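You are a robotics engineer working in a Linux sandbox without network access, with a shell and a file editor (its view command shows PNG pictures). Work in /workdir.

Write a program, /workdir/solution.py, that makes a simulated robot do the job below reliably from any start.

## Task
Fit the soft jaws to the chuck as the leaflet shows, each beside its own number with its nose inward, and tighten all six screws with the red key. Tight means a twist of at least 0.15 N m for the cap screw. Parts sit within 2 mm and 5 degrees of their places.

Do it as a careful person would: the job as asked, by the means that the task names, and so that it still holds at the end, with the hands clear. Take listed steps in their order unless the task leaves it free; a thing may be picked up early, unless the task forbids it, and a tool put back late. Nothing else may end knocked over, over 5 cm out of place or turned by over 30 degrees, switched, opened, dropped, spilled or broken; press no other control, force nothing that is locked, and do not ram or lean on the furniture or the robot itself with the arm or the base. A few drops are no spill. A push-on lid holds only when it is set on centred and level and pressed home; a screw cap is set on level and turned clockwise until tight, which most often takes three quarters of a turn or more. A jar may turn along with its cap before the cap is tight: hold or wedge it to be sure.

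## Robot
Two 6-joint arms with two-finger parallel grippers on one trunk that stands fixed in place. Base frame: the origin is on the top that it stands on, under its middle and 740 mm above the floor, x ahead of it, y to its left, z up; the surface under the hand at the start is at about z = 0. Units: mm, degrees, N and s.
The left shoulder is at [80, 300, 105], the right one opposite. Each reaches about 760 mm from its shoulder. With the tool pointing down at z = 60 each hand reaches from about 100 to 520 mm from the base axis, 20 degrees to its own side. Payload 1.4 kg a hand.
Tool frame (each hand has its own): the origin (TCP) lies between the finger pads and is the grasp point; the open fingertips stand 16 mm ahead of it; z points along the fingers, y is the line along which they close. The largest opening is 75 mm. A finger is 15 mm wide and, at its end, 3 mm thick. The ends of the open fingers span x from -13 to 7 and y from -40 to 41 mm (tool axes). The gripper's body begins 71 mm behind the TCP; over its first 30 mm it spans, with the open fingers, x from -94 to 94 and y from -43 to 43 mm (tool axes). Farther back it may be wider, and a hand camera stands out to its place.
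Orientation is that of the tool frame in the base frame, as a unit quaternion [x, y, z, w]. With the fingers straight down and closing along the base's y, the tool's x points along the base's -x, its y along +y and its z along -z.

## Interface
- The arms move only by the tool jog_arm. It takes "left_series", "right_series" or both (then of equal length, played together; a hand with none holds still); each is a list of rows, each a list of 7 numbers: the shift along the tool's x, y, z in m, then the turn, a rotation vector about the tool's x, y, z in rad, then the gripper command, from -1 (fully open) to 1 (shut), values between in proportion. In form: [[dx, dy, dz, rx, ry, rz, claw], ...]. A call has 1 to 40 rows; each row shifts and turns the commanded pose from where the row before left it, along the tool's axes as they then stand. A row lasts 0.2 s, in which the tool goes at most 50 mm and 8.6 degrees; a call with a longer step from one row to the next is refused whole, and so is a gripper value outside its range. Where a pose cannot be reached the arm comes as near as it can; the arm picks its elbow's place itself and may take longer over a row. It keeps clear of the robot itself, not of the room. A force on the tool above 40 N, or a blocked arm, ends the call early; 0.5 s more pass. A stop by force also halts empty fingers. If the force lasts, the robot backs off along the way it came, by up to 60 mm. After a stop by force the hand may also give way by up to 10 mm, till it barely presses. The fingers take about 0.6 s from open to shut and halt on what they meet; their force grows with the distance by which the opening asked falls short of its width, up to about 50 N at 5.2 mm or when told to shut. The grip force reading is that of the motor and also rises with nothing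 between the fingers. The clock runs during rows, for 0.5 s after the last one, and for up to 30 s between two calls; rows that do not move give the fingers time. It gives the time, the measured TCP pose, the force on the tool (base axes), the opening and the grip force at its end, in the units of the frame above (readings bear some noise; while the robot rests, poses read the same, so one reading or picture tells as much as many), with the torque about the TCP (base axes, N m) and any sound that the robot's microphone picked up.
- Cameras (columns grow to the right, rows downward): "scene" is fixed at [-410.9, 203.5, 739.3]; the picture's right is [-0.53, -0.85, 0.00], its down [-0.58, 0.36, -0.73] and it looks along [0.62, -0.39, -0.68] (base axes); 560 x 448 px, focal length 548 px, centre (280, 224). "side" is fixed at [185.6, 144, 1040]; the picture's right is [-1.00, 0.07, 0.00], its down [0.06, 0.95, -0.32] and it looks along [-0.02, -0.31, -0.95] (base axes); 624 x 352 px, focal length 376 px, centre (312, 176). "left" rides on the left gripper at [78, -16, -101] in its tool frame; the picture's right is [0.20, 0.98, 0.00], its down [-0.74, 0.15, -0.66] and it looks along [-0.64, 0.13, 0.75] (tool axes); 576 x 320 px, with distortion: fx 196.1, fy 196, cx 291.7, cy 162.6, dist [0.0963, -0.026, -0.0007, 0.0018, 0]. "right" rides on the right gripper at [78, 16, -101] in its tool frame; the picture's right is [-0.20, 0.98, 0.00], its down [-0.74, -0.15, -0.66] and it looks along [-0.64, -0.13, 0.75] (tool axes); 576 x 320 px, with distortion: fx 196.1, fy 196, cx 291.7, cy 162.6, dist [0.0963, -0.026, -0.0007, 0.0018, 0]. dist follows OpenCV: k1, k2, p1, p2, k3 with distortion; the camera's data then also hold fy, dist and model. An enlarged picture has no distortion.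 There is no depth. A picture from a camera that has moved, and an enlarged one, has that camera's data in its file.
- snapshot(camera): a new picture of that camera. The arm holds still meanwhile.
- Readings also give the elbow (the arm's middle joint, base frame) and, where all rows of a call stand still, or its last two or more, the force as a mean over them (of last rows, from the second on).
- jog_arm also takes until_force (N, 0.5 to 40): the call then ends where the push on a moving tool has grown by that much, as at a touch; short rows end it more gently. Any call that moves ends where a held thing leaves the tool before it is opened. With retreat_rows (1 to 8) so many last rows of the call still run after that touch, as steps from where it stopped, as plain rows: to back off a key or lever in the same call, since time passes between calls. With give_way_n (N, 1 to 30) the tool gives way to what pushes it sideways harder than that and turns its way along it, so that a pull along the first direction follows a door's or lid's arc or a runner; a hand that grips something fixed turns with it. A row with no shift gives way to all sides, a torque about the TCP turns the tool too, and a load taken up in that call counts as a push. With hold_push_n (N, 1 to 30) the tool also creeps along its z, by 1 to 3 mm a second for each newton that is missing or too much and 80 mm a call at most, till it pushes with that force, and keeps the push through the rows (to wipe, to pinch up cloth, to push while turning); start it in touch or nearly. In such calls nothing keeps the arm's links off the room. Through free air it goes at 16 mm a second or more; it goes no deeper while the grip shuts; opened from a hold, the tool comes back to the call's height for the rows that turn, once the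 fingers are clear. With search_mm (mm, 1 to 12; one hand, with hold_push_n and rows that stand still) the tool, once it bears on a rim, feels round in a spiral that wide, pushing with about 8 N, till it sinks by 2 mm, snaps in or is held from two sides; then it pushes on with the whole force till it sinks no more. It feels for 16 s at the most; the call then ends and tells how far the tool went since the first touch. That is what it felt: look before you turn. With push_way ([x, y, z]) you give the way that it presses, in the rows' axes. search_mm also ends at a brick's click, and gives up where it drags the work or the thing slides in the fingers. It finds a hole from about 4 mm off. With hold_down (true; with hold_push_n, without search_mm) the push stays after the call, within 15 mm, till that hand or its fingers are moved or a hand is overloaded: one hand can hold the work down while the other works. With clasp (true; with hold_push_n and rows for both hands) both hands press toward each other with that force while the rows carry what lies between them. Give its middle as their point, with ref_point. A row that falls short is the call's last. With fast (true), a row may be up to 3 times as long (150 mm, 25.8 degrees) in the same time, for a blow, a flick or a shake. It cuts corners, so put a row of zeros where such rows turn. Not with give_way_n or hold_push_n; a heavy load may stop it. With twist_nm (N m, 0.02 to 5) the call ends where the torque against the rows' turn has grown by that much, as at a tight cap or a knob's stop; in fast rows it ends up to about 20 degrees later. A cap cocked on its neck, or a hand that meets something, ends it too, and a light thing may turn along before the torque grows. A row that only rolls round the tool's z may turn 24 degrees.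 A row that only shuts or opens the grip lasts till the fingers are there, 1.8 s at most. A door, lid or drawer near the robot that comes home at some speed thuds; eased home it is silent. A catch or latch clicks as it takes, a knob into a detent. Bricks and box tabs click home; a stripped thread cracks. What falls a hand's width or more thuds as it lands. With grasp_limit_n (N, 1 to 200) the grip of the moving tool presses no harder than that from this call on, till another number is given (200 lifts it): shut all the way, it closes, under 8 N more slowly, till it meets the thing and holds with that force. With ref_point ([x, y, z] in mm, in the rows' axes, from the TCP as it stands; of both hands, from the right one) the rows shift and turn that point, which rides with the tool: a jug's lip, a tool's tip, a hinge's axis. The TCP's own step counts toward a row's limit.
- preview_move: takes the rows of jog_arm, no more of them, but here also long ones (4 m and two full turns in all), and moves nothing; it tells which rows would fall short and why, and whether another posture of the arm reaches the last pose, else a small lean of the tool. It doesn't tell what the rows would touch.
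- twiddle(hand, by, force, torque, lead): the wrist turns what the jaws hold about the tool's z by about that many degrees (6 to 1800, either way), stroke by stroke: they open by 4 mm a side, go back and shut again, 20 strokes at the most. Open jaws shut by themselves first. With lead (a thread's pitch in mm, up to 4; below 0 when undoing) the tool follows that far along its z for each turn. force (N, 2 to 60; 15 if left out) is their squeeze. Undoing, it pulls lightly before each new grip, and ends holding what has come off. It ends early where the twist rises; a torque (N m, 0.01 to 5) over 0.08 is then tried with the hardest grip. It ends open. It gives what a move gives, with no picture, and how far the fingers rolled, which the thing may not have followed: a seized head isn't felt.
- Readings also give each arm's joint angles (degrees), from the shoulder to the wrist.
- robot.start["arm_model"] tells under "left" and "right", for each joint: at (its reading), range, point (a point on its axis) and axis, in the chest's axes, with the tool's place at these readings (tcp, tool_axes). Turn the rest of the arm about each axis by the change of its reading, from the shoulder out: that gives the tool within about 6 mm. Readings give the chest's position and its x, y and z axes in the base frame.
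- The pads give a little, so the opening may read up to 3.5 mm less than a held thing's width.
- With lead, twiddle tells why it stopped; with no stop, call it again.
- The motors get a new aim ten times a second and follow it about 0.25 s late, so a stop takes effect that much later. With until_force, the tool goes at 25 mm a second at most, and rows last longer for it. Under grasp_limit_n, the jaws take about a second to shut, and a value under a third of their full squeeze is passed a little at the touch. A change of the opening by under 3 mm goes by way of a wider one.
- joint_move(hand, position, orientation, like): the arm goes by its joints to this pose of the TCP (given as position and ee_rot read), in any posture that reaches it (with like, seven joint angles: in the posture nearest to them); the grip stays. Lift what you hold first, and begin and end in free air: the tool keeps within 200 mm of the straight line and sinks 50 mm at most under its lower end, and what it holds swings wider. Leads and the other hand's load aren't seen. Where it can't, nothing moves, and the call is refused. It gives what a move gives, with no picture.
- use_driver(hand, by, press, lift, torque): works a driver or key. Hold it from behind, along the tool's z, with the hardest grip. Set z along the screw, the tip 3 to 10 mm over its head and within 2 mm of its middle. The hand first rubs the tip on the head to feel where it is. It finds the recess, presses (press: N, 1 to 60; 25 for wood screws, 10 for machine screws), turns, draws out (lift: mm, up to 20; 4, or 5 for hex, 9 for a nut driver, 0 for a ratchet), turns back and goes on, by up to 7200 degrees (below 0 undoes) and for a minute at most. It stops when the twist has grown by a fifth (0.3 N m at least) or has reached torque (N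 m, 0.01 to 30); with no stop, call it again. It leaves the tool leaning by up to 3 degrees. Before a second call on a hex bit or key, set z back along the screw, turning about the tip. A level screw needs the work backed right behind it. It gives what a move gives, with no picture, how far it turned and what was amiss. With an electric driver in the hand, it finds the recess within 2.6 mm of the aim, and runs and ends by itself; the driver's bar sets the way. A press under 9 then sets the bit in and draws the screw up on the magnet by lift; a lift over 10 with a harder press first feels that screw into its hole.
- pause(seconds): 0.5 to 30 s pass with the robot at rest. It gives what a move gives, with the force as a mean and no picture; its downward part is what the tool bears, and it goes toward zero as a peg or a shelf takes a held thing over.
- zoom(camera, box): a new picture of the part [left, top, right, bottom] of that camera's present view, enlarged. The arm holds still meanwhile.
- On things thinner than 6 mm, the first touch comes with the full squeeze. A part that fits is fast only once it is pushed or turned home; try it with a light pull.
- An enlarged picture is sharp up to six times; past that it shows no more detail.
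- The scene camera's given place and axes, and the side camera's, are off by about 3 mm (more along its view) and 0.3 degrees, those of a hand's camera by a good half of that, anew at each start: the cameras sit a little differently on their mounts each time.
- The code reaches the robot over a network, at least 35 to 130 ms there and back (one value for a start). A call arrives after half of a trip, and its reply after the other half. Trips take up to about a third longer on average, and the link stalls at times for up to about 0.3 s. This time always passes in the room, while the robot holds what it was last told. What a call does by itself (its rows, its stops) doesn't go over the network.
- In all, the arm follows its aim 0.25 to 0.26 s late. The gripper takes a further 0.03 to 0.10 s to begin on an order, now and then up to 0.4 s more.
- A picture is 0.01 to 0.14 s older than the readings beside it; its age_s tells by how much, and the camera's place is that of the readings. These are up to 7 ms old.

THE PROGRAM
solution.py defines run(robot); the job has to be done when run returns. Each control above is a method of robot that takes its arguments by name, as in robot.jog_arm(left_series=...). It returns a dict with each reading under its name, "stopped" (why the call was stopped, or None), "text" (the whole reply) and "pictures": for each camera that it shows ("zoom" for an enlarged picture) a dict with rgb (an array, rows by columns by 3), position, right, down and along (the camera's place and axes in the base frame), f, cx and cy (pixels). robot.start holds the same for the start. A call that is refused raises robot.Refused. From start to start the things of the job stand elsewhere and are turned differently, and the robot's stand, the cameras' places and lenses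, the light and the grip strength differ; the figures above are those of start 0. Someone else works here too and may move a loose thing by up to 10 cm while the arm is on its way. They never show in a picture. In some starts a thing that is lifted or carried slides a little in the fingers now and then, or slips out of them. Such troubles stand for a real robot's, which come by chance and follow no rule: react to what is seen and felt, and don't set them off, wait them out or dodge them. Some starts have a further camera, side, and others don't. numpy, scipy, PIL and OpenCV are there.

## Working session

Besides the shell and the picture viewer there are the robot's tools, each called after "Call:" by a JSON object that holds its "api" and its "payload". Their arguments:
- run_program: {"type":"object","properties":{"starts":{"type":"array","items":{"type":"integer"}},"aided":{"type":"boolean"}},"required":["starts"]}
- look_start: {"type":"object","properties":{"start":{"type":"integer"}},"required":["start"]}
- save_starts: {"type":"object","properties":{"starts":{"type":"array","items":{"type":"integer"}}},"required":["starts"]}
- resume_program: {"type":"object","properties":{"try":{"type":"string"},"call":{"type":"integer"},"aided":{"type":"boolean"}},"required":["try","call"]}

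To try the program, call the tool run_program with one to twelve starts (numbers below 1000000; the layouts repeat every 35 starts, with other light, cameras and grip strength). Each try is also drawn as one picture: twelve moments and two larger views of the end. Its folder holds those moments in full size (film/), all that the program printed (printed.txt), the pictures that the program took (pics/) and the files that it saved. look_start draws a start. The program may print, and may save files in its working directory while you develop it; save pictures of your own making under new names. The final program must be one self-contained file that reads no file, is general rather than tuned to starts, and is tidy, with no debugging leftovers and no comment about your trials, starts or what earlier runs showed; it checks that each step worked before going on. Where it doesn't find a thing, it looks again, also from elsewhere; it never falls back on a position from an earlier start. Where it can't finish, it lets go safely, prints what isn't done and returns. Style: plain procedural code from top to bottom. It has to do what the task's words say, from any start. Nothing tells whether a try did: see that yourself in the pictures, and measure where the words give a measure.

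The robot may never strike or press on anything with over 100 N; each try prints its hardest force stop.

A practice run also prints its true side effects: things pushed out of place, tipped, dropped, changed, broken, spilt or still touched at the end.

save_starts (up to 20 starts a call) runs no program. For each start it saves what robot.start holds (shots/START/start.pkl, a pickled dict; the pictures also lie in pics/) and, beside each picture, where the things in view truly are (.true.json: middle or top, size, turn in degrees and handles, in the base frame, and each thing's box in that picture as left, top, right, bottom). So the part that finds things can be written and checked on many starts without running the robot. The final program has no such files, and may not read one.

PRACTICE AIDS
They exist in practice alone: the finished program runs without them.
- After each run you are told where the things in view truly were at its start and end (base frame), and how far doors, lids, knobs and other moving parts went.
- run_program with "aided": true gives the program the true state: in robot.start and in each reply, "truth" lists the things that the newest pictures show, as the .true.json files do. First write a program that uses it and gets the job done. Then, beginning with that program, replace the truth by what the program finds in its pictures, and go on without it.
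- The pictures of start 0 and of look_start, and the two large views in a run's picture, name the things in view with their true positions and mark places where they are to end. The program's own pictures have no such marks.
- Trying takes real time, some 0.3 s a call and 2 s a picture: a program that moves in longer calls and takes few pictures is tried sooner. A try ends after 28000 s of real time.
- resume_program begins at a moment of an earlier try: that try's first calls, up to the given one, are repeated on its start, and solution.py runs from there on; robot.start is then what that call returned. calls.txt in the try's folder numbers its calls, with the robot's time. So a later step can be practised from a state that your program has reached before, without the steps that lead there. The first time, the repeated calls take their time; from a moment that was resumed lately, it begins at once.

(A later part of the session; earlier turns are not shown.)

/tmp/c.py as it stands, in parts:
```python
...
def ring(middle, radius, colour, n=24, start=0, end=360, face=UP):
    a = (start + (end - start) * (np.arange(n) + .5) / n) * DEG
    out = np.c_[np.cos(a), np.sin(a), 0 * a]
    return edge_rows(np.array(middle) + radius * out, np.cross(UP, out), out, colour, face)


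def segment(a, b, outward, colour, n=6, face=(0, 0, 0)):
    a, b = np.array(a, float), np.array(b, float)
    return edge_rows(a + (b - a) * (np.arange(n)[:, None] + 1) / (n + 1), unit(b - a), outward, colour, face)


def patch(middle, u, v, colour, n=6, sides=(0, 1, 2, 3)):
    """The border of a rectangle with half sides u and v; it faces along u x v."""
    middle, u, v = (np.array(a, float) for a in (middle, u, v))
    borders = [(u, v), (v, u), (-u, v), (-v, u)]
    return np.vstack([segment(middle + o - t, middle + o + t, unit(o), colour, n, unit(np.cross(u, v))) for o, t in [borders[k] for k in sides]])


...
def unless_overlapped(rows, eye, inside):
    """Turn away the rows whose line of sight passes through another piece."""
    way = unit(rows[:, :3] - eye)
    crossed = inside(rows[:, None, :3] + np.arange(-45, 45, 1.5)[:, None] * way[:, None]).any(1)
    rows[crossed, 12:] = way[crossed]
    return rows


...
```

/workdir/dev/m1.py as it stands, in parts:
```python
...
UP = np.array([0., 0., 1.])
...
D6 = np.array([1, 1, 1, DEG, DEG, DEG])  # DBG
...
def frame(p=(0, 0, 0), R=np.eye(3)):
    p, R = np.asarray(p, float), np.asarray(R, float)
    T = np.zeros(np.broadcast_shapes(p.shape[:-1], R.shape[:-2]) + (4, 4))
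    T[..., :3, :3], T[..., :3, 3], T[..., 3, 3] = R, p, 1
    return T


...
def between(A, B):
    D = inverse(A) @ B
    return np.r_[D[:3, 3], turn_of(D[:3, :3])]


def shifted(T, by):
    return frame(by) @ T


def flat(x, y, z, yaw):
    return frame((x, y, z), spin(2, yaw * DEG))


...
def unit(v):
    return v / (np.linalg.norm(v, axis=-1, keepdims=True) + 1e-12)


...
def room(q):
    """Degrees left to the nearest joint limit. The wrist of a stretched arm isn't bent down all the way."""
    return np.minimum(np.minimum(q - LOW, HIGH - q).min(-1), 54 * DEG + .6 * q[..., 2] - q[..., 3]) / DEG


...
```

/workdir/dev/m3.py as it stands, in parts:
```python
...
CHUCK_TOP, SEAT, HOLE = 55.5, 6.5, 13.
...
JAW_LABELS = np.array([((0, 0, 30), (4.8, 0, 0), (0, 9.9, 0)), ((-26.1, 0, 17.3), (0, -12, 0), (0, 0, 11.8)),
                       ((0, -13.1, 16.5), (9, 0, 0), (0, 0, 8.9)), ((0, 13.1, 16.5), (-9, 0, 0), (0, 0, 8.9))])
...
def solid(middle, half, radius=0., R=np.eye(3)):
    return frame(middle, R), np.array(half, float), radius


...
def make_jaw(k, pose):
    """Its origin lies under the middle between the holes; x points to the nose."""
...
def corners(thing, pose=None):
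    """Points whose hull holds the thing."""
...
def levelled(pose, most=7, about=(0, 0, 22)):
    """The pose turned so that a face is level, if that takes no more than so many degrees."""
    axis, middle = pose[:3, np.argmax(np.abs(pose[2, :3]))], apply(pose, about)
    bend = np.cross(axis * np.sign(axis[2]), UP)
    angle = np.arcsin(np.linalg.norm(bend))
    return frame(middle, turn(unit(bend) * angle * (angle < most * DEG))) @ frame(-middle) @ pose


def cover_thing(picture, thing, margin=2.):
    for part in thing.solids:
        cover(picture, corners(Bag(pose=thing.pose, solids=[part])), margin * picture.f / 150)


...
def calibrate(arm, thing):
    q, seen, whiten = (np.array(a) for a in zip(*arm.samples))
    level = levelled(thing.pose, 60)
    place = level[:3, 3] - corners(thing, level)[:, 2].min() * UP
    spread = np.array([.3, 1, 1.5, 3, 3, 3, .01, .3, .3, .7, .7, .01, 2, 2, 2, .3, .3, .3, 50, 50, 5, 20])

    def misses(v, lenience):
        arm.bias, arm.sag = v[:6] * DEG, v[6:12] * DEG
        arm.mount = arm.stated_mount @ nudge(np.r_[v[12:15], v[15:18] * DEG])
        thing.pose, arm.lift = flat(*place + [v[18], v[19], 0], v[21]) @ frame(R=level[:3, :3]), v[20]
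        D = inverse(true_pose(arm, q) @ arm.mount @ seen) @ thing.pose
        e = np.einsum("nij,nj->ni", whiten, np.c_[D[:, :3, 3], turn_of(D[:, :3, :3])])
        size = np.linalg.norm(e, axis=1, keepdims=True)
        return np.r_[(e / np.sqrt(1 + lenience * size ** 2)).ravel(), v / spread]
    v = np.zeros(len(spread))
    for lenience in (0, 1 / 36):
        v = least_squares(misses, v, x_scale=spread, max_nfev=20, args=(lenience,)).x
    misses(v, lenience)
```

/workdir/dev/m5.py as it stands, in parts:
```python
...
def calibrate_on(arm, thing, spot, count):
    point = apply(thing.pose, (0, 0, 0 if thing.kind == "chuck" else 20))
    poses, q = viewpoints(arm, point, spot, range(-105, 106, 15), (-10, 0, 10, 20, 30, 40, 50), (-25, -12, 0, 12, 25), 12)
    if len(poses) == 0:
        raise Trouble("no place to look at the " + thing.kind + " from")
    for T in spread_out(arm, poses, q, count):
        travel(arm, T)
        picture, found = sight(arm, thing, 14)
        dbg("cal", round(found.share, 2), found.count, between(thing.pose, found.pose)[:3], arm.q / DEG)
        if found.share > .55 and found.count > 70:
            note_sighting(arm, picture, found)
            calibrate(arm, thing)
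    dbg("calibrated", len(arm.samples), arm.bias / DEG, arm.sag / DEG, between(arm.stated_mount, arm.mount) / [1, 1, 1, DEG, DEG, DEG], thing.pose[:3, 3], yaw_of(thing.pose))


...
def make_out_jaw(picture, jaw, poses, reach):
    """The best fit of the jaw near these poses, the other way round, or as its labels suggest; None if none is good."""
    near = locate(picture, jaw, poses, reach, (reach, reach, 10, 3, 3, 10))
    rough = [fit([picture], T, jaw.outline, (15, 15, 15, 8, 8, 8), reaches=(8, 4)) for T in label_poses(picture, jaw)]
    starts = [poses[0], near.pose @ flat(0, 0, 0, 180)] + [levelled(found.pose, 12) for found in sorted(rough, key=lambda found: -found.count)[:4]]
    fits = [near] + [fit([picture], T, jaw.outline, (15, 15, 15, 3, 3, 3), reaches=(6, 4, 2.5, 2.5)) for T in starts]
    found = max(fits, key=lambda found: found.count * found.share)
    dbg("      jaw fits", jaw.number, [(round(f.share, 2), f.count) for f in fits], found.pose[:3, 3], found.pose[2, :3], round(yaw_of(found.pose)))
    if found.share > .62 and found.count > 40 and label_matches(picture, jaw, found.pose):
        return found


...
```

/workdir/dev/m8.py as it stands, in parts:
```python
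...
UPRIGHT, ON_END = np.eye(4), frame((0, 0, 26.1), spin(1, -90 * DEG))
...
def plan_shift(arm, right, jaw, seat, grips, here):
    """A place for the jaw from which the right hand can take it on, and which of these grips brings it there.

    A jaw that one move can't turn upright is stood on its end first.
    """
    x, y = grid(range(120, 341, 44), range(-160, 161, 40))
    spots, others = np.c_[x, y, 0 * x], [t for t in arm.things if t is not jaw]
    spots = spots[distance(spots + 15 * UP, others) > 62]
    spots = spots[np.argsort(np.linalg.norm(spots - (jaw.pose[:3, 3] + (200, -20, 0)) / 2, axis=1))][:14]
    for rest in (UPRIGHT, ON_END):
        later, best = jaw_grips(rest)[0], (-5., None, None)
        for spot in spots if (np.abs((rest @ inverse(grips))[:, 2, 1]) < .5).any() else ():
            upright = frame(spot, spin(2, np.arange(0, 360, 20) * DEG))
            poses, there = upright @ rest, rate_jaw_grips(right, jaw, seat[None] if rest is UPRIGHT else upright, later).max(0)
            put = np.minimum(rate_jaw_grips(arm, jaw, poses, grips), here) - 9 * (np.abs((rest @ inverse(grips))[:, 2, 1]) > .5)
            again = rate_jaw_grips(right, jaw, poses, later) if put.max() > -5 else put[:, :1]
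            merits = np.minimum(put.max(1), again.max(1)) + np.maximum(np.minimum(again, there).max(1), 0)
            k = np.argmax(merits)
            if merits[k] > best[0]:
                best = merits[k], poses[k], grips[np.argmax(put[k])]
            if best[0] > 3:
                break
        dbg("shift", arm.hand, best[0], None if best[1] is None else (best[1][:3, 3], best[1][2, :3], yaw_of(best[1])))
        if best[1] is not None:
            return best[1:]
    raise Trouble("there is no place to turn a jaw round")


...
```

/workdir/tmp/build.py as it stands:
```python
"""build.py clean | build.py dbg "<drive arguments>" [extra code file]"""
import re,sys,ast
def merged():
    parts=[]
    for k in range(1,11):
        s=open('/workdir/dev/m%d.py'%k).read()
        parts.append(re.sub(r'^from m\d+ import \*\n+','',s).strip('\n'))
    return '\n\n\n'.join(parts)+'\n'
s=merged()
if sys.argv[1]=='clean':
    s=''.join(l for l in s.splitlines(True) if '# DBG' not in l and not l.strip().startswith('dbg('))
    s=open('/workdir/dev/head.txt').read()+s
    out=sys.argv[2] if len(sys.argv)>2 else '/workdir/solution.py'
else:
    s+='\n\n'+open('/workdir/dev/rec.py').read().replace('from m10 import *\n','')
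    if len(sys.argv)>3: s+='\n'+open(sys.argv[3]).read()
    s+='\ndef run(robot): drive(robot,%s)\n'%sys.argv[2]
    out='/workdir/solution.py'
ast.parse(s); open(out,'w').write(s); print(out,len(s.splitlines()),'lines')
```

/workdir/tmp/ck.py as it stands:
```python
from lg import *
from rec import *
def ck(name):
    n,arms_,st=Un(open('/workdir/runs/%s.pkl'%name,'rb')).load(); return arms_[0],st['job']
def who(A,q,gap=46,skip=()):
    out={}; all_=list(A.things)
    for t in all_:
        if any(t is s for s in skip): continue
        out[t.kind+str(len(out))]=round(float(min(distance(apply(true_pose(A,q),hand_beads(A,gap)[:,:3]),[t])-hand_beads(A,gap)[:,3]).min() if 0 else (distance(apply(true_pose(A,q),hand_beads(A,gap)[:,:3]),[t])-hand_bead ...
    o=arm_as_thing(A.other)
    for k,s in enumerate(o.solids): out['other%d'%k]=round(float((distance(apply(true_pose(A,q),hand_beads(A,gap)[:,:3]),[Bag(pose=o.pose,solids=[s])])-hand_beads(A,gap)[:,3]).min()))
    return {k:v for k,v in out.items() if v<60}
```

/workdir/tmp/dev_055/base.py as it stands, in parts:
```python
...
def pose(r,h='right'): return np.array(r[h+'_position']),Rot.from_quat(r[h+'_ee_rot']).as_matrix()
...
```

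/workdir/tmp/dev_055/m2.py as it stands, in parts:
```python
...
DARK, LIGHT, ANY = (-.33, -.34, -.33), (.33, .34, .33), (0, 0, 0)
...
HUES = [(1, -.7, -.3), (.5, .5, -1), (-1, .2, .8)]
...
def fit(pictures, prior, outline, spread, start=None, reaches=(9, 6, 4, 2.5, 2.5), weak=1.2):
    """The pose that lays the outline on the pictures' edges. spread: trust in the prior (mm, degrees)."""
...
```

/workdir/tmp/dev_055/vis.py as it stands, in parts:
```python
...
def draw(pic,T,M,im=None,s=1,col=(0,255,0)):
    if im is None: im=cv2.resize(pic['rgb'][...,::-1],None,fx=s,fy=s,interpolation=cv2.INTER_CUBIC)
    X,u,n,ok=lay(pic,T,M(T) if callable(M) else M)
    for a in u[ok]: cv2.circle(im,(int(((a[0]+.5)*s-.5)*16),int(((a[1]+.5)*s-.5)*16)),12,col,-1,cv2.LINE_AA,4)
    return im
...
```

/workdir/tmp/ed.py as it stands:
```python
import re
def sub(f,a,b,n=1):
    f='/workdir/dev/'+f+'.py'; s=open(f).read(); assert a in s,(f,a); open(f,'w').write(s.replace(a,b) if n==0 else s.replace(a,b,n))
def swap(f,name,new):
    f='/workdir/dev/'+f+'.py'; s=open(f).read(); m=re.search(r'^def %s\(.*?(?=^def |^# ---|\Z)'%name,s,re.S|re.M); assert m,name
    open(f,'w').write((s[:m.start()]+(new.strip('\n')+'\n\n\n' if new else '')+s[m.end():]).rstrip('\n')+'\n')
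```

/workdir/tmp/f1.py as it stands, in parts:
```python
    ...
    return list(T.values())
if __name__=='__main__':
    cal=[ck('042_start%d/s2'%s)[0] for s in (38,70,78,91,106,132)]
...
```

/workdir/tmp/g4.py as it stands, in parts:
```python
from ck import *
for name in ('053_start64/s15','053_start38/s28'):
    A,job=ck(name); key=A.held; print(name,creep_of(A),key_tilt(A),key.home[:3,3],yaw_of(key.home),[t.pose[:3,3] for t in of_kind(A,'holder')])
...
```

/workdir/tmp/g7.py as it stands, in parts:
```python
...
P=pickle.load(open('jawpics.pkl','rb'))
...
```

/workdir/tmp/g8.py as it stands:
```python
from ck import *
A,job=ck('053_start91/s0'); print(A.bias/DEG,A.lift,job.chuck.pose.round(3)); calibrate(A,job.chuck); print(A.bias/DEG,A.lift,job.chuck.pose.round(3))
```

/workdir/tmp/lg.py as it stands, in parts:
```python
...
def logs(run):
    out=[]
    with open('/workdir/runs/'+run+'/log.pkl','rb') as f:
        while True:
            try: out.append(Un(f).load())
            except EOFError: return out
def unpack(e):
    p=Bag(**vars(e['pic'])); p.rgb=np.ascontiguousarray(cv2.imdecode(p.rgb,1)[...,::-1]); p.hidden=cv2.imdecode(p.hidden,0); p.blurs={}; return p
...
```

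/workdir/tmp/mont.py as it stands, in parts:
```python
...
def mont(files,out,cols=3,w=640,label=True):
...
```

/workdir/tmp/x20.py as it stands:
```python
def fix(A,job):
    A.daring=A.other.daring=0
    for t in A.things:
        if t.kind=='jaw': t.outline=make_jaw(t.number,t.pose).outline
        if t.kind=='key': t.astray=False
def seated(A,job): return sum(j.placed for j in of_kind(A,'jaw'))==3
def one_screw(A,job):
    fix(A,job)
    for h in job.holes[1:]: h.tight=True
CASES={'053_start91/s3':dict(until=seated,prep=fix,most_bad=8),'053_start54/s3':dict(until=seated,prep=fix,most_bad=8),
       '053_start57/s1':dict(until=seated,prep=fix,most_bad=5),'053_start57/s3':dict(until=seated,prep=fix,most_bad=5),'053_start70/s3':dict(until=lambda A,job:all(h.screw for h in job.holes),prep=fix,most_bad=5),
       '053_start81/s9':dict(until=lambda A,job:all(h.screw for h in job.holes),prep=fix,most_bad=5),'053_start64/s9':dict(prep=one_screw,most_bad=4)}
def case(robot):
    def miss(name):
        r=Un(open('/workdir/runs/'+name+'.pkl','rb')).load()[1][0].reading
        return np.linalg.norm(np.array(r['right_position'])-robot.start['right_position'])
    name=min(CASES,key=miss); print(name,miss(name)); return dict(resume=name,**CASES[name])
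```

View /workdir/tmp/a.jpg

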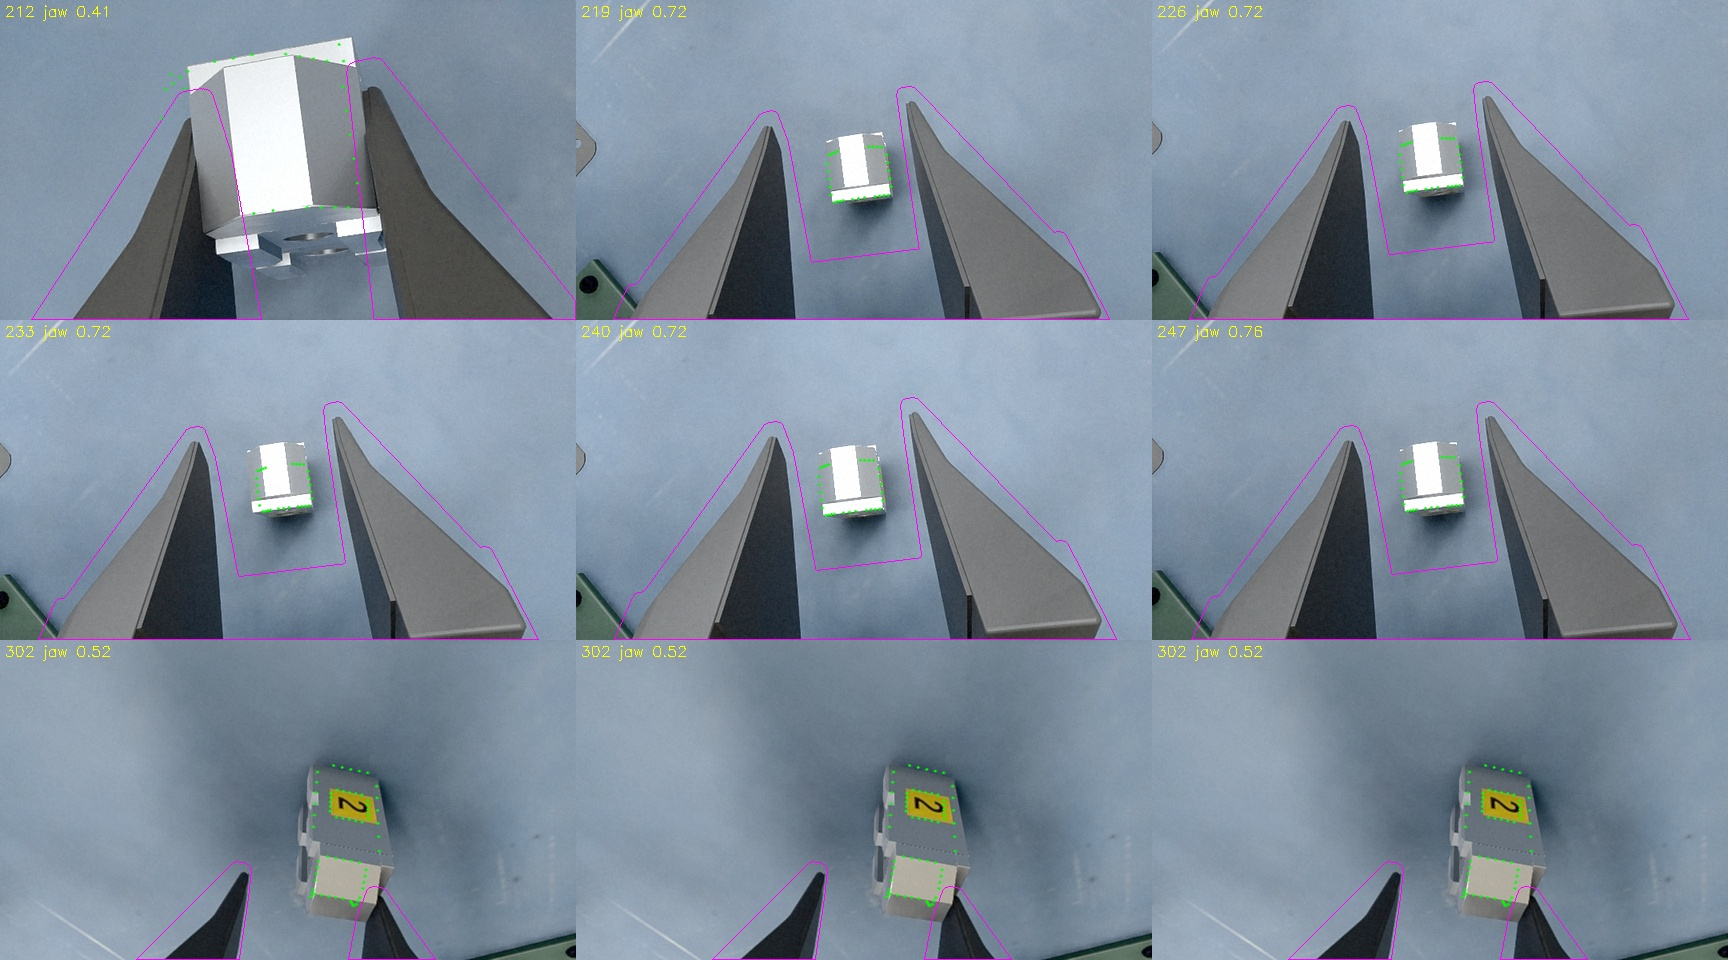

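```bash
cd /workdir/tmp; cp -r ../dev dev_059; cat > nj.py <<'E'
from ck import *
def in_jaw(P):
    x, y, z = P[..., 0], np.abs(P[..., 1]), P[..., 2]
    return (x > -26) & (x < 42.9) & (y < np.minimum(13, 39.7 - .81 * x)) & (z > np.where(x < 25, .1, 4.1)) & (z < np.where(x < 32.9, 29.9, 24.4))
def jaw_outline2(marks, edges, eye):
    hidden = in_jaw(edges[:, None, :3] + np.arange(1.5, 40, 2)[:, None] * unit(eye - edges[:, None, :3])).any(1)
    return np.vstack([marks, edges[~hidden]])
def make_jaw2(k, pose):
    marks = [ring((x, 0, 30), 8, ANY, 16) for x in (-HOLE, HOLE)] + [ring((x, 0, 3), 4.4, DARK, 10, face=-UP) for x in (-HOLE, HOLE)]
    marks += [patch(*label, HUES[k], 6 - (label[0][1] != 0)) for label in JAW_LABELS]
    lines = [((25, 13.1, .3), (-26.1, 13.1, .3), (-26.1, 13.1, 30), (33, 13.1, 30), (33, 13.1, 4), (43, 5, 4), (43, 5, 24.5), (33, 13.1, 24.5))]
    pairs = [np.array(p) * side for l in lines for p in zip(l, l[1:]) for side in ([1, 1, 1], [1, -1, 1])]
    pairs += [np.array([p, np.array(p) * [1, -1, 1]]) for p in ((-26.1, 13.1, 30), (33, 13.1, 30), (43, 5, 4), (43, 5, 24.5))]
    edges = [segment(a, b, (a + b) / 2 - 15 * UP, ANY, int(3 + np.linalg.norm(b - a) / 11)) for a, b in pairs]
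    j=make_jaw(k,pose); j.outline=partial(jaw_outline2, np.vstack(marks), np.vstack(edges)); return j
def number(o):
    return int(np.argmin([np.abs(o[:,9:12]-h).sum(1).min() for h in HUES]))
if __name__=='__main__':
    R=[]; ims=[]
    for run in ['053_start38','053_start48','053_start55','053_start68','053_start57']:
        L=[e for e in logs(run) if e['tag']=='jaw' and e['share']>.6 and not (run.endswith('57') and e['call']>300)]
        for e in L[:40]+L[40::6]:
            p=unpack(e); k=number(e['outline']); j=make_jaw2(k,e['pose'])
            a=fit([p],e['pose'],e['outline'],(3,3,3,2,2,2),reaches=(3,2.5,2.5)); b=fit([p],e['pose'],j.outline,(3,3,3,2,2,2),reaches=(3,2.5,2.5))
            R.append((a.share,b.share,a.count,b.count,*between(a.pose,b.pose)/D6))
            if b.share<a.share-.13: ims.append(draw(p,[(b.pose,j.outline)],text='%s %d %.2f %.2f'%(run,e['call'],a.share,b.share),gamma=.75))
    R=np.array(R); print(len(R),len(ims)); print(np.percentile(R,[1,5,25,50,75,95,99],axis=0))
    mont(ims[::max(1,len(ims)//9)][:9],'a.jpg',3,576)
E
python nj.py
```

```text
223 6
[[  0.74   0.69  18.    18.22  -1.05  -0.76  -0.55  -0.76  -0.54  -0.29]
 [  0.8    0.76  21.    22.    -0.36  -0.33  -0.32  -0.25  -0.28  -0.21]
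 [  0.89   0.83  42.    42.    -0.06  -0.07  -0.09  -0.1   -0.09  -0.05]
 [  0.93   0.87  61.    77.     0.01   0.01   0.01  -0.     0.     0.  ]
 [  0.95   0.9   88.   103.     0.09   0.07   0.1    0.13   0.1    0.05]
 [  0.98   0.94 112.9  126.9    0.28   0.27   0.26   0.5    0.24   0.18]
 [  1.     0.96 132.12 136.34   0.67   0.48   0.52   0.84   0.44   0.32]]
```

View /workdir/tmp/a.jpg

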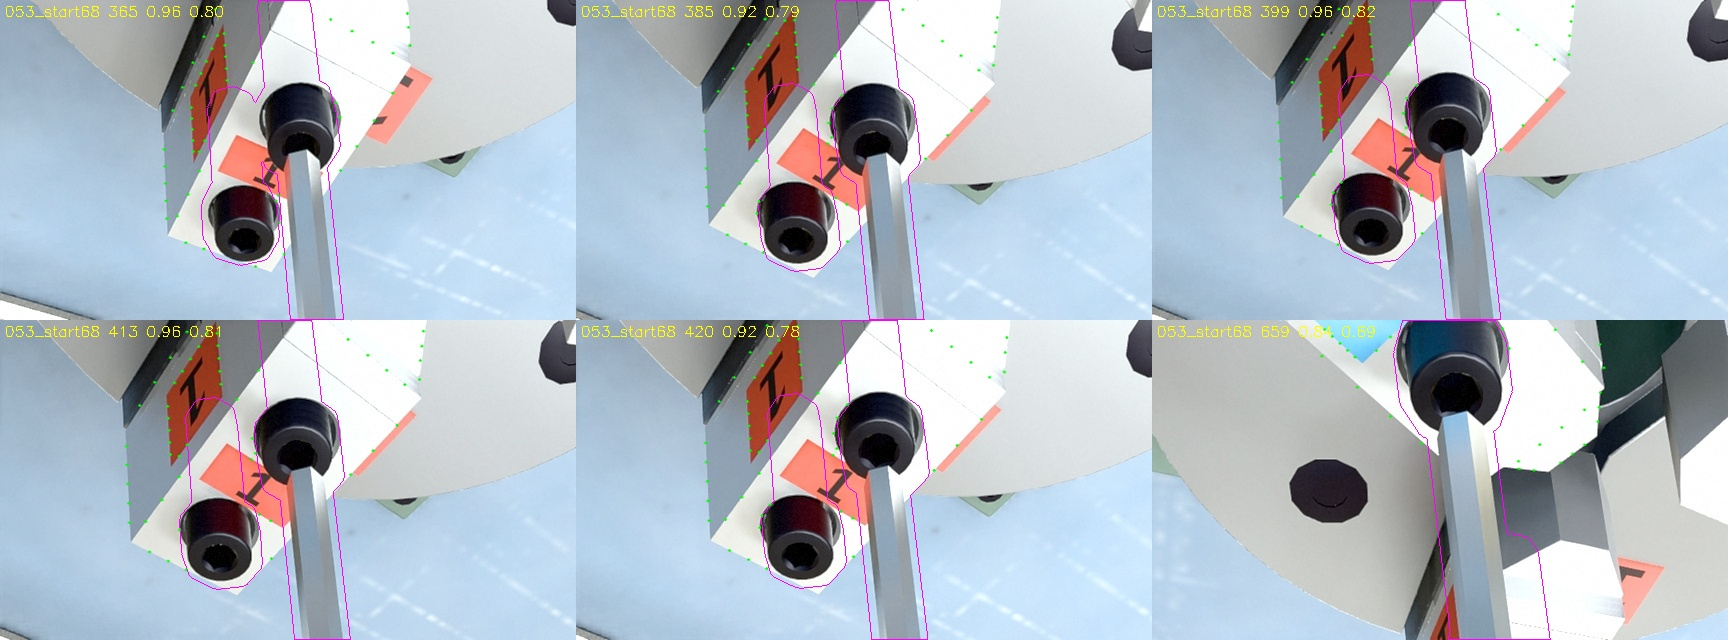

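```bash
cd /workdir/tmp; cat > nj.py <<'E'
from ck import *
def in_jaw(P):
    x, y, z = P[..., 0], np.abs(P[..., 1]), P[..., 2]
    return (x > -26) & (x < 42.9) & (y < np.minimum(13, 39.7 - .81 * x)) & (z > np.where(x < 25, .4, 4.1)) & (z < np.where(x < 32.9, 29.9, 24.4))
def jaw_outline2(marks, edges, eye):
    return np.vstack([marks, unless_overlapped(edges.copy(), eye, in_jaw)])
def make_jaw2(k, pose):
    marks = [ring((x, 0, 30), 8, ANY, 16) for x in (-HOLE, HOLE)] + [ring((x, 0, 3), 4.4, DARK, 10, face=-UP) for x in (-HOLE, HOLE)]
    marks += [patch(*label, HUES[k], 6 - (label[0][1] != 0)) for label in JAW_LABELS]
    marks += [patch((3.4, 0, 30), (29.6, 0, 0), (0, 13.1, 0), ANY, 8, (1, 2, 3)), patch((43, 0, 14.2), (0, 5, 0), (0, 0, 10.2), ANY, 5, (0, 2))]
    side = np.array([(25, 13.1, .3), (-26.1, 13.1, .3), (-26.1, 13.1, 30), (33, 13.1, 30), (33, 13.1, 4), (43, 5, 4), (43, 5, 24.5), (33, 13.1, 24.5)])
    other = side * [1, -1, 1]
    ends = [*zip(side, side[1:]), *zip(other, other[1:]), *zip(side[[2, 3, 5, 6]], other[[2, 3, 5, 6]])]
    edges = [segment(a, b, (a + b) / 2 - 15 * UP, ANY, int(3 + np.linalg.norm(b - a) / 11), -UP * (a[2] + b[2] == 60 and a[0] + b[0] < 66)) for a, b in ends]
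    j=make_jaw(k,pose); j.outline=partial(jaw_outline2, np.vstack(marks), np.vstack(edges)); return j
def number(o):
    return int(np.argmin([np.abs(o[:,9:12]-h).sum(1).min() for h in HUES]))
if __name__=='__main__':
    R=[]; ims=[]
    for run in ['053_start38','053_start48','053_start55','053_start68','053_start57']:
        L=[e for e in logs(run) if e['tag']=='jaw' and e['share']>.6 and not (run.endswith('57') and e['call']>300)]
        for e in L[:40]+L[40::6]:
            p=unpack(e); k=number(e['outline']); j=make_jaw2(k,e['pose'])
            a=fit([p],e['pose'],e['outline'],(3,3,3,2,2,2),reaches=(3,2.5,2.5)); b=fit([p],e['pose'],j.outline,(3,3,3,2,2,2),reaches=(3,2.5,2.5))
            R.append((a.share,b.share,a.count,b.count,*between(a.pose,b.pose)/D6))
    R=np.array(R); print(len(R),len(ims)); print(np.percentile(R,[1,5,25,50,75,95,99],axis=0))
    L=logs('057_start91'); sel=[e for e in L if e['tag']=='jaw' and e['call']>203]
    for e in sel:
        if e['call'] in (223,224,225,230,231,232,237,238,239,240,244,245,246,247,233): continue
        p=unpack(e); j=make_jaw2(1,e['prior']); t0=time.time(); f=make_out_jaw(p,j,[e['prior']],25); 
        print(e['call'],'%.2f'%e['share'],f and (round(f.share,2),f.count,f.pose[:3,3],f.pose[2,:3]),round(time.time()-t0,2), open('dbg.txt').read().split('\n')[-2][16:100])
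        ims.append(draw(p,[((f or Bag(pose=e['prior'])).pose,j.outline)],text=str(e['call']),gamma=.75))
    mont(ims[:18],'a.jpg',4,440)
E
python nj.py
```

```text
223 0
[[  0.74   0.76  18.    17.22  -0.72  -0.75  -1.13  -1.18  -0.48  -0.46]
 [  0.8    0.8   21.    22.1   -0.31  -0.2   -0.27  -0.21  -0.17  -0.21]
 [  0.89   0.86  42.    42.    -0.05  -0.06  -0.11  -0.06  -0.05  -0.05]
 [  0.93   0.89  61.    67.     0.02  -0.    -0.02   0.01  -0.01  -0.01]
 [  0.95   0.92  88.    95.     0.1    0.08   0.03   0.12   0.06   0.04]
 [  0.98   0.95 112.9  119.9    0.32   0.29   0.18   0.54   0.43   0.16]
 [  1.     0.97 132.12 129.     0.62   0.48   0.54   0.91   1.08   0.22]]
209 0.71 None 0.11  [(0.43, 13), (0.97, 28), (0.14, 6), (0.0, 0), (0.0, 0), (0.0, 0), (0.0, 0)] [ 232.9
211 0.52 None 0.07  [(0.4, 16), (0.64, 18), (0.26, 13)] [204.05 -77.57  57.99] [ 1.   -0.   -0.03] -45
212 0.41 None 0.07  [(0.4, 16), (0.49, 18), (0.24, 12)] [204.39 -76.63  57.62] [ 1.   -0.02 -0.05] -65
219 0.72 None 0.05  [(0.94, 30), (0.63, 22), (0.43, 20)] [216.63 -86.95  27.22] [1.   0.01 0.  ] 54
226 0.72 None 0.05  [(0.91, 32), (1.0, 37), (0.61, 31)] [215.64 -86.42  26.22] [ 1.    0.02 -0.01] 14
251 0.31 None 0.06  [(0.23, 35), (0.2, 30), (0.25, 34)] [238.03 -93.62   4.21] [-0.02  0.1   1.  ] 174
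252 0.08 None 0.07  [(0.1, 12), (0.0, 0), (0.1, 11)] [442.4  337.16  -3.96] [ 0.01 -0.03  1.  ] 6
253 0.20 None 0.08  [(0.11, 17), (0.08, 12), (0.17, 23)] [505.7  352.21 -15.98] [ 0.12 -0.01  0.99] -17
256 0.26 None 0.06  [(0.28, 37), (0.2, 24), (0.27, 31)] [ 238.36 -106.43  -13.71] [ 0.03 -0.02  1.  ] -
257 0.24 None 0.07  [(0.18, 28), (0.18, 28), (0.22, 30)] [ 210.25 -514.13   -5.84] [-0.03 -0.06  1.  ] 
258 0.25 None 0.06  [(0.2, 30), (0.13, 20), (0.23, 32)] [ 210.37 -514.86   -6.  ] [-0.01 -0.04  1.  ] -
261 0.17 None 0.06  [(0.19, 17), (0.2, 14), (0.18, 15)] [ 209.47 -467.59    3.17] [0.05 0.04 1.  ] -8
262 0.19 None 0.08  [(0.18, 18), (0.09, 9), (0.21, 20)] [232.19 305.74  19.29] [-0.1   0.05  0.99] -179
265 0.25 None 0.13  [(0.21, 28), (0.18, 24), (0.25, 30), (0.33, 50), (0.4, 42), (0.29, 40), (0.4, 37)] 
268 0.23 None 0.06  [(0.22, 28), (0.16, 21), (0.25, 30)] [ 557.58 -161.48   -7.67] [0.06 0.08 0.99] -17
269 0.15 None 0.05  [(0.2, 30), (0.14, 21), (0.23, 32)] [ 424.64 -180.06   -5.44] [-0.07  0.05  1.  ] -
270 0.12 None 0.05  [(0.09, 12), (0.06, 8), (0.07, 11)] [  16.87 -459.57    7.57] [-0.02 -0.01  1.  ] -
273 0.19 None 0.05  [(0.23, 23), (0.15, 14), (0.23, 24)] [ 192.39 -597.25   18.82] [-0.01  0.06  1.  ] 
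274 0.23 None 0.05  [(0.16, 20), (0.1, 13), (0.21, 27)] [ 192.67 -521.47   15.03] [-0.03  0.07  1.  ] -
275 0.16 None 0.05  [(0.21, 15), (0.19, 15), (0.21, 16)] [ 274.82 -585.23   -5.25] [ 0.02 -0.02  1.  ] 
278 0.18 None 0.04  [(0.24, 31), (0.13, 17), (0.21, 27)] [ 186.38 -621.56   -6.59] [0.   0.01 1.  ] -1
279 0.23 None 0.05  [(0.16, 20), (0.07, 10), (0.15, 19)] [ 258.48 -622.18   -4.72] [0.01 0.03 1.  ] 0
280 0.20 None 0.04  [(0.17, 22), (0.12, 18), (0.17, 22)] [ 258.14 -510.05   -2.22] [-0.03 -0.04  1.  ] 
283 0.27 (0.8, 111, array([216.41, -85.32,  25.74]), array([ 1.  , -0.  ,  0.01])) 0.11  [(0.27, 34), (0.17, 22), (0.27, 34), (0.8, 111), (0.55, 47), (0.33, 35), (0.25, 35)
287 0.88 (0.91, 80, array([223.16, -72.14,  14.83]), array([ 1.  , -0.  , -0.02])) 0.04  [(0.91, 80), (0.26, 22), (0.55, 58)] [223.16 -72.14  14.83] [ 1.   -0.   -0.02] -49
289 0.67 (0.73, 63, array([230.49, -79.43,  33.51]), array([ 1.  ,  0.01, -0.01])) 0.13  [(0.73, 63), (0.15, 13), (0.37, 41), (0.51, 70), (0.72, 62), (0.39, 62), (0.26, 36)
291 0.54 (0.89, 76, array([235.96, -82.04,  29.24]), array([ 1.  , -0.02, -0.02])) 0.27  [(0.33, 25), (0.27, 23), (0.29, 30), (0.41, 62), (0.89, 76), (0.53, 56), (0.37, 51)
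293 0.74 (0.89, 57, array([229.9 , -78.22,  27.6 ]), array([ 1.  , -0.01, -0.03])) 0.04  [(0.89, 57), (0.34, 20), (0.52, 44)] [229.9  -78.22  27.6 ] [ 1.   -0.01 -0.03] -60
295 0.70 (0.79, 68, array([236.11, -73.7 ,  40.29]), array([ 1.  , -0.04, -0.02])) 0.23  [(0.34, 29), (0.15, 13), (0.3, 31), (0.78, 67), (0.79, 68), (0.31, 45), (0.37, 51)]
297 0.64 None 0.06  [(0.95, 37), (0.33, 13), (0.49, 36)] [229.26 -75.33  36.16] [ 1.   -0.01  0.03] 156
299 0.66 (0.9, 56, array([230.36, -77.32,  38.03]), array([ 1.  , -0.01, -0.  ])) 0.2  [(0.87, 54), (0.1, 6), (0.45, 35), (0.9, 56), (0.9, 56), (0.71, 44), (0.68, 42)] [2
302 0.52 (0.81, 48, array([232.97, -79.49,  37.36]), array([ 1.  , -0.01, -0.  ])) 0.19  [(0.81, 48), (0.15, 10), (0.48, 45), (0.44, 56), (0.81, 48), (0.58, 43), (0.78, 38)
```

View /workdir/tmp/a.jpg

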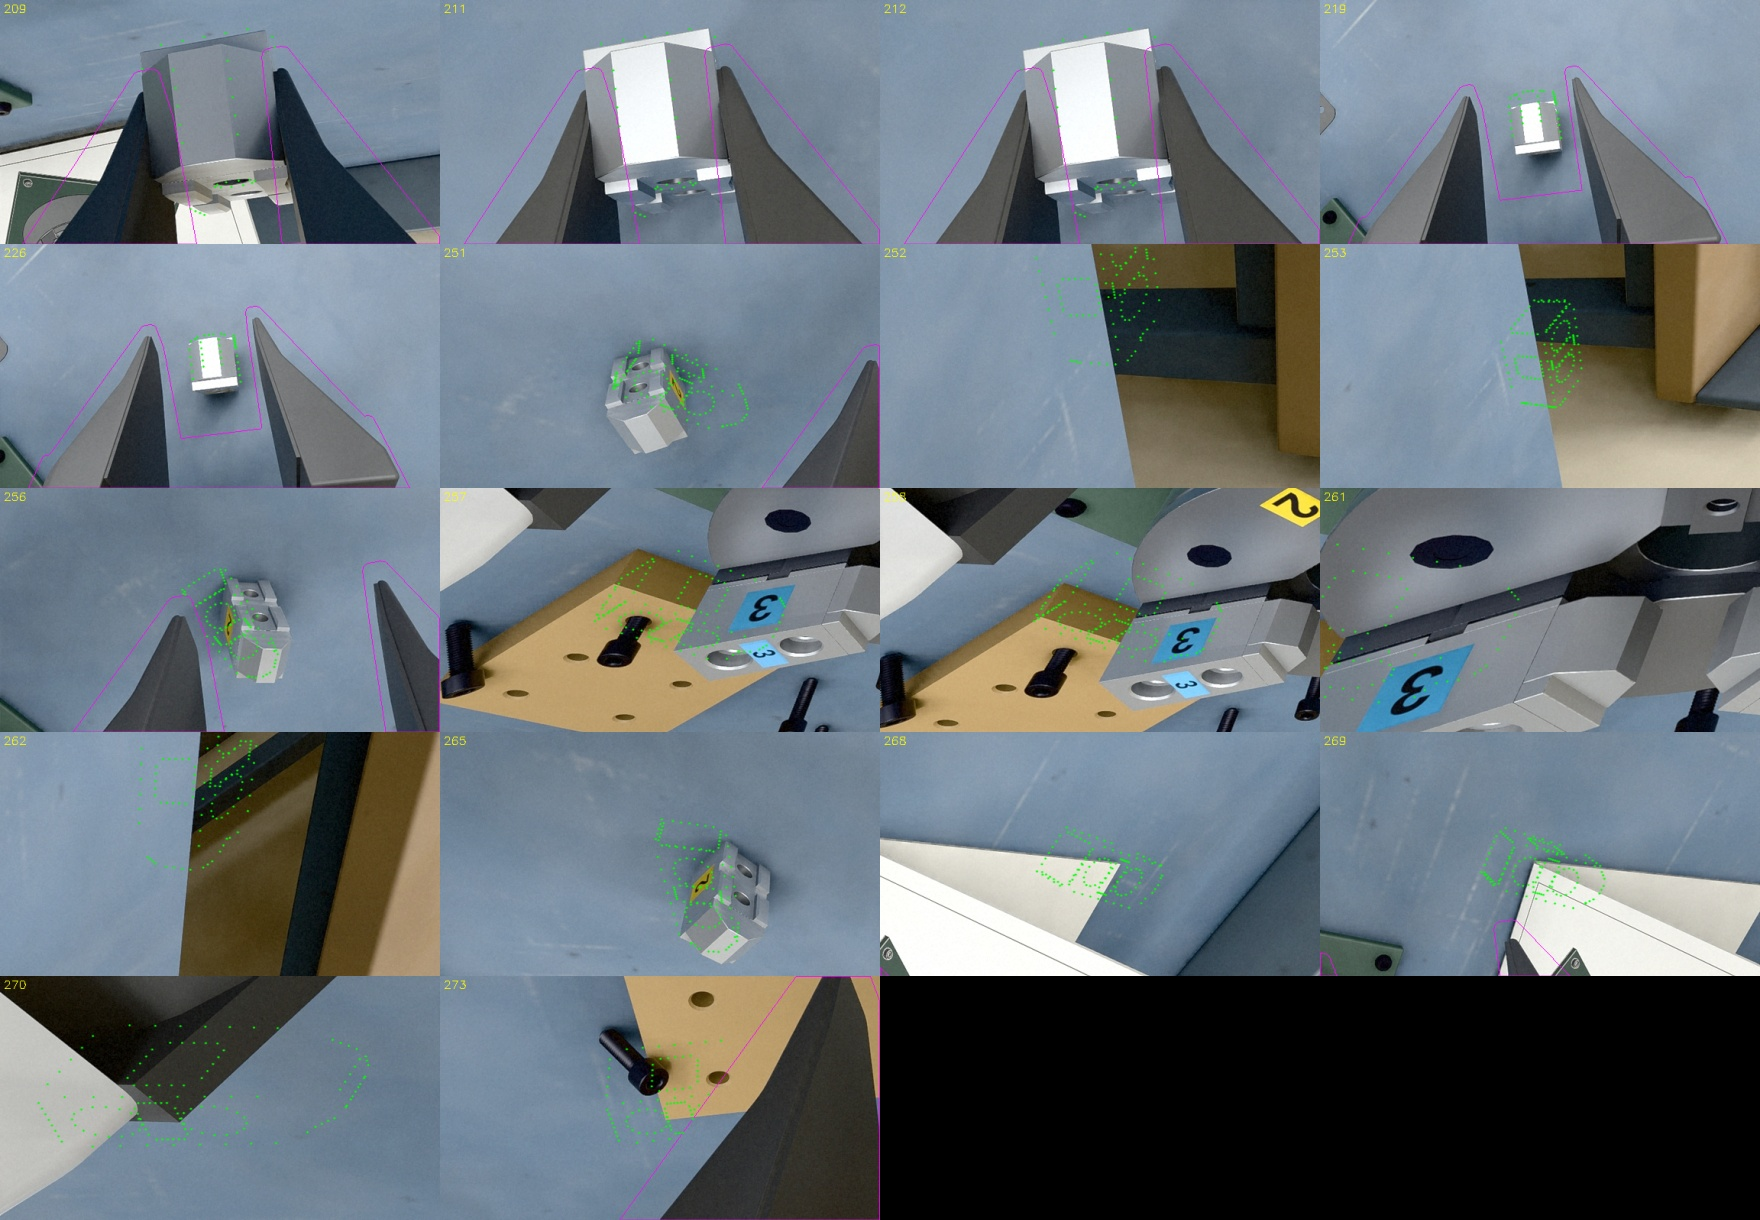

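```bash
cd /workdir/tmp; python - <<'E'
from ed import *
swap('m3','make_jaw','''
def in_jaw(P):
    x, y, z = P[..., 0], np.abs(P[..., 1]), P[..., 2]
    return (x > -26) & (x < 42.9) & (y < np.minimum(13, 39.7 - .81 * x)) & (z > np.where(x < 25, .4, 4.1)) & (z < np.where(x < 32.9, 29.9, 24.4))


def jaw_outline(marks, edges, eye):
    return np.vstack([marks, unless_overlapped(edges.copy(), eye, in_jaw)])


def make_jaw(k, pose):
    """Its origin lies under the middle between the holes; x points to the nose. Most of its edges count only where they bound it in the picture."""
    marks = [ring((x, 0, 30), 8, ANY, 16) for x in (-HOLE, HOLE)] + [ring((x, 0, 3), 4.4, DARK, 10, face=-UP) for x in (-HOLE, HOLE)]
    marks += [patch(*label, HUES[k], 6 - (label[0][1] != 0)) for label in JAW_LABELS]
    marks += [patch((3.4, 0, 30), (29.6, 0, 0), (0, 13.1, 0), ANY, 8, (1, 2, 3)), patch((43, 0, 14.2), (0, 5, 0), (0, 0, 10.2), ANY, 5, (0, 2))]
    side = np.array([(25, 13.1, .3), (-26.1, 13.1, .3), (-26.1, 13.1, 30), (33, 13.1, 30), (33, 13.1, 4), (43, 5, 4), (43, 5, 24.5), (33, 13.1, 24.5)])
    other = side * [1, -1, 1]
    ends = [*zip(side, side[1:]), *zip(other, other[1:]), *zip(side[[2, 3, 5, 6]], other[[2, 3, 5, 6]])]
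    edges = [segment(a, b, a + b - 30 * UP, ANY, int(3 + np.linalg.norm(b - a) / 11), -UP * (a[2] + b[2] == 60 and a[0] + b[0] < 66)) for a, b in ends]
    return Bag(kind="jaw", number=k, pose=pose, placed=False, outline=partial(jaw_outline, np.vstack(marks), np.vstack(edges)),
               solids=[solid((3.5, 0, 15), (29.5, 13, 15)), solid((34, 0, 14.5), (9, 9, 10.5), 5)])
''')
sub('m3','def cover_thing(','''def grounded(thing):
    """How the thing would rest on the table, with its pose's origin over that of the room."""
    level = frame(R=levelled(thing.pose, 60)[:3, :3])
    return shifted(level, -corners(thing, level)[:, 2].min() * UP)


def cover_thing(''')
sub('m3','''    level = levelled(thing.pose, 60)
    place = level[:3, 3] - corners(thing, level)[:, 2].min() * UP
''','''    (x, y), rest = thing.pose[:2, 3], grounded(thing)
''')
sub('m3','flat(*place + [v[18], v[19], 0], v[21]) @ frame(R=level[:3, :3]), v[20]','flat(x + v[18], y + v[19], 0, v[21]) @ rest, v[20]')
sub('m5','found.share > .62 and found.count > 40 and label_matches','found.share > .62 and found.count * found.share > 24 and label_matches')
sub('m5','if found.share > .55 and found.count > 70:','if found.share > .55 and found.count > (70 if thing.kind == "chuck" else 45):')
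sub('m8','for rest in (UPRIGHT, ON_END):','for rest in (UPRIGHT, ON_END, grounded(jaw)):')
sub('m8',"A jaw that one move can't turn upright is stood on its end first.","A jaw that one move can't turn upright is stood on its end first, or else is moved as it lies.")
E
python g8.py | head -3; grep -n "\.outline" ../dev/m[5-9].py | grep -v "def \|fit(\|slide(\|lay_outline" | cut -c1-140; python g7.py | grep -v "^ *\[" | cut -c1-200 | head -5; python build.py dbg "**case(robot)" x20.py
```

```text
[-0.   -0.33 -0.47  2.96  0.52  0.32] -9.10050937742666 [[   1.      0.      0.    236.6 ]
 [  -0.      1.      0.   -350.64]
 [   0.      0.      1.     55.5 ]
../dev/m7.py:74:    key.outline, key.astray = make_key(key.pose).outline, False
../dev/m7.py:146:    key.outline = make_key(home, 36).outline
053_start91 [('chuck', None, None, array([ 237., -351.,   56.])), ('leaflet', None, None, array([ 527., -374.,    0.])), ('jaw', 0, True, array([ 292., -351.,   62.])), ('jaw', 2, False, array([ 252.,
pick 1.7798463103919413 direct -9.0 0.0
 to [252.  -80.   26.1] [1. 0. 0.] q pick [ 67.23 -17.52 145.7   36.29  37.44  67.93] q put [ 22.54  29.72 106.86  69.93 -43.38  50.72] tool in jaw [27.5   0.    9.64] [-0.64  0.    0.77] [0. 1. 0.] 5
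pick 2.0 direct -9.0 0.0
 to [252. -40.   0.] [0. 0. 1.] q pick [ 80.27  32.   103.51  73.19  40.93 -48.09] q put [  35.96   20.72  105.93   62.75  -39.13 -108.4 ] tool in jaw [27.5  -0.   20.36] [-0.64  0.   -0.77] [-0. -1. 
/workdir/solution.py 2367 lines
```

Call:
{"api": "resume_program", "payload": {"try": "053_start91", "call": 156}}

```text
start 91: the program ran to its end; ended at 312 s after 93 calls; force stops 0; side effects: none; picture: runs/060_start91/film.png
truly, at the start (base frame, mm): soft jaw middle [308.0, -128.0, 15.0], turned 21.0 degrees; soft jaw middle [348.0, -23.0, 15.0], turned 174.0 degrees; soft jaw middle [251.0, -187.0, 15.0], turned 7.0 degrees; cap screw middle [215.0, -525.0, 24.0], turned 0.0 degrees; cap screw middle [182.0, -602.0, 16.0], turned 159.0 degrees; cap screw middle [60.0, -677.0, 18.0], turned 160.0 degrees; cap screw middle [332.0, -490.0, 18.0], turned -13.0 degrees; cap screw middle [330.0, -566.0, 18.0], turned -104.0 degrees; cap screw middle [374.0, -613.0, 18.0], turned 139.0 degrees; t-handle hex key middle [300.0, -720.0, 65.0], turned -90.0 degrees; g clamp middle [610.0, 180.0, 13.0], turned -105.0 degrees; chuck leaflet middle [532.0, -371.0, 133.0], turned -81.0 degrees; duct tape middle [620.0, 640.0, 24.0], turned -90.0 degrees
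truly, at the end (base frame, mm): soft jaw middle [292.0, -350.0, 77.0], turned 0.0 degrees; soft jaw middle [222.0, -310.0, 77.0], turned 120.0 degrees; soft jaw middle [222.0, -391.0, 77.0], turned -120.0 degrees; cap screw middle [215.0, -525.0, 24.0], turned 0.0 degrees; cap screw middle [182.0, -602.0, 16.0], turned 159.0 degrees; cap screw middle [60.0, -677.0, 18.0], turned 160.0 degrees; cap screw middle [332.0, -490.0, 18.0], turned -13.0 degrees; cap screw middle [330.0, -566.0, 18.0], turned -104.0 degrees; cap screw middle [374.0, -613.0, 18.0], turned 139.0 degrees; chuck leaflet middle [532.0, -371.0, 133.0], turned -81.0 degrees; t-handle hex key middle [300.0, -720.0, 65.0], turned -90.0 degrees
053_start91/s3 0.31622776601683794
Not done: 0 jaws aren't fitted, 6 screws aren't in and 6 aren't tight.
```

Call:
{"api": "resume_program", "payload": {"try": "053_start54", "call": 206}}

```text
start 54: the program ran to its end; ended at 424 s after 100 calls; force stops 0; side effects: none; picture: runs/061_start54/film.png
truly, at the start (base frame, mm): soft jaw middle [141.0, -20.0, 15.0], turned -37.0 degrees; soft jaw middle [0.0, 105.0, 15.0], turned -10.0 degrees; soft jaw middle [251.0, 111.0, 15.0], turned 5.0 degrees; cap screw middle [395.0, -202.0, 18.0], turned -69.0 degrees; cap screw middle [449.0, -286.0, 24.0], turned 45.0 degrees; cap screw middle [481.0, -318.0, 24.0], turned 45.0 degrees; cap screw middle [410.0, -99.0, 24.0], turned -149.0 degrees; cap screw middle [542.0, -217.0, 18.0], turned -151.0 degrees; cap screw middle [516.0, -283.0, 24.0], turned 45.0 degrees; t-handle hex key middle [615.0, -332.0, 65.0], turned -45.0 degrees; chuck leaflet middle [524.0, -9.0, 133.0], turned -47.0 degrees; g clamp middle [198.0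, 523.0, 13.0], turned -60.0 degrees
truly, at the end (base frame, mm): soft jaw middle [348.0, -77.0, 77.0], turned 45.0 degrees; soft jaw middle [270.0, -98.0, 77.0], turned 165.0 degrees; soft jaw middle [327.0, -155.0, 77.0], turned -75.0 degrees; cap screw middle [395.0, -202.0, 18.0], turned -69.0 degrees; cap screw middle [449.0, -286.0, 24.0], turned 45.0 degrees; cap screw middle [481.0, -318.0, 24.0], turned 45.0 degrees; cap screw middle [410.0, -99.0, 24.0], turned -149.0 degrees; cap screw middle [542.0, -217.0, 18.0], turned -151.0 degrees; cap screw middle [516.0, -283.0, 24.0], turned 45.0 degrees; chuck leaflet middle [525.0, -8.0, 133.0], turned -47.0 degrees; g clamp middle [198.0, 523.0, 13.0], turned -60.0 degrees; t-handle hex key middle [615.0, -332.0, 65.0], turned -45.0 degrees; duct tape middle [-120.0, 856.0, 24.0], turned -45.0 degrees
053_start54/s3 0.14142135623732158
Trying again: a jaw is out of reach
Trying again: a jaw is out of reach
Trying again: a jaw is out of reach
Trying again: a jaw is out of reach
Not done: 0 jaws aren't fitted, 6 screws aren't in and 6 aren't tight.
```

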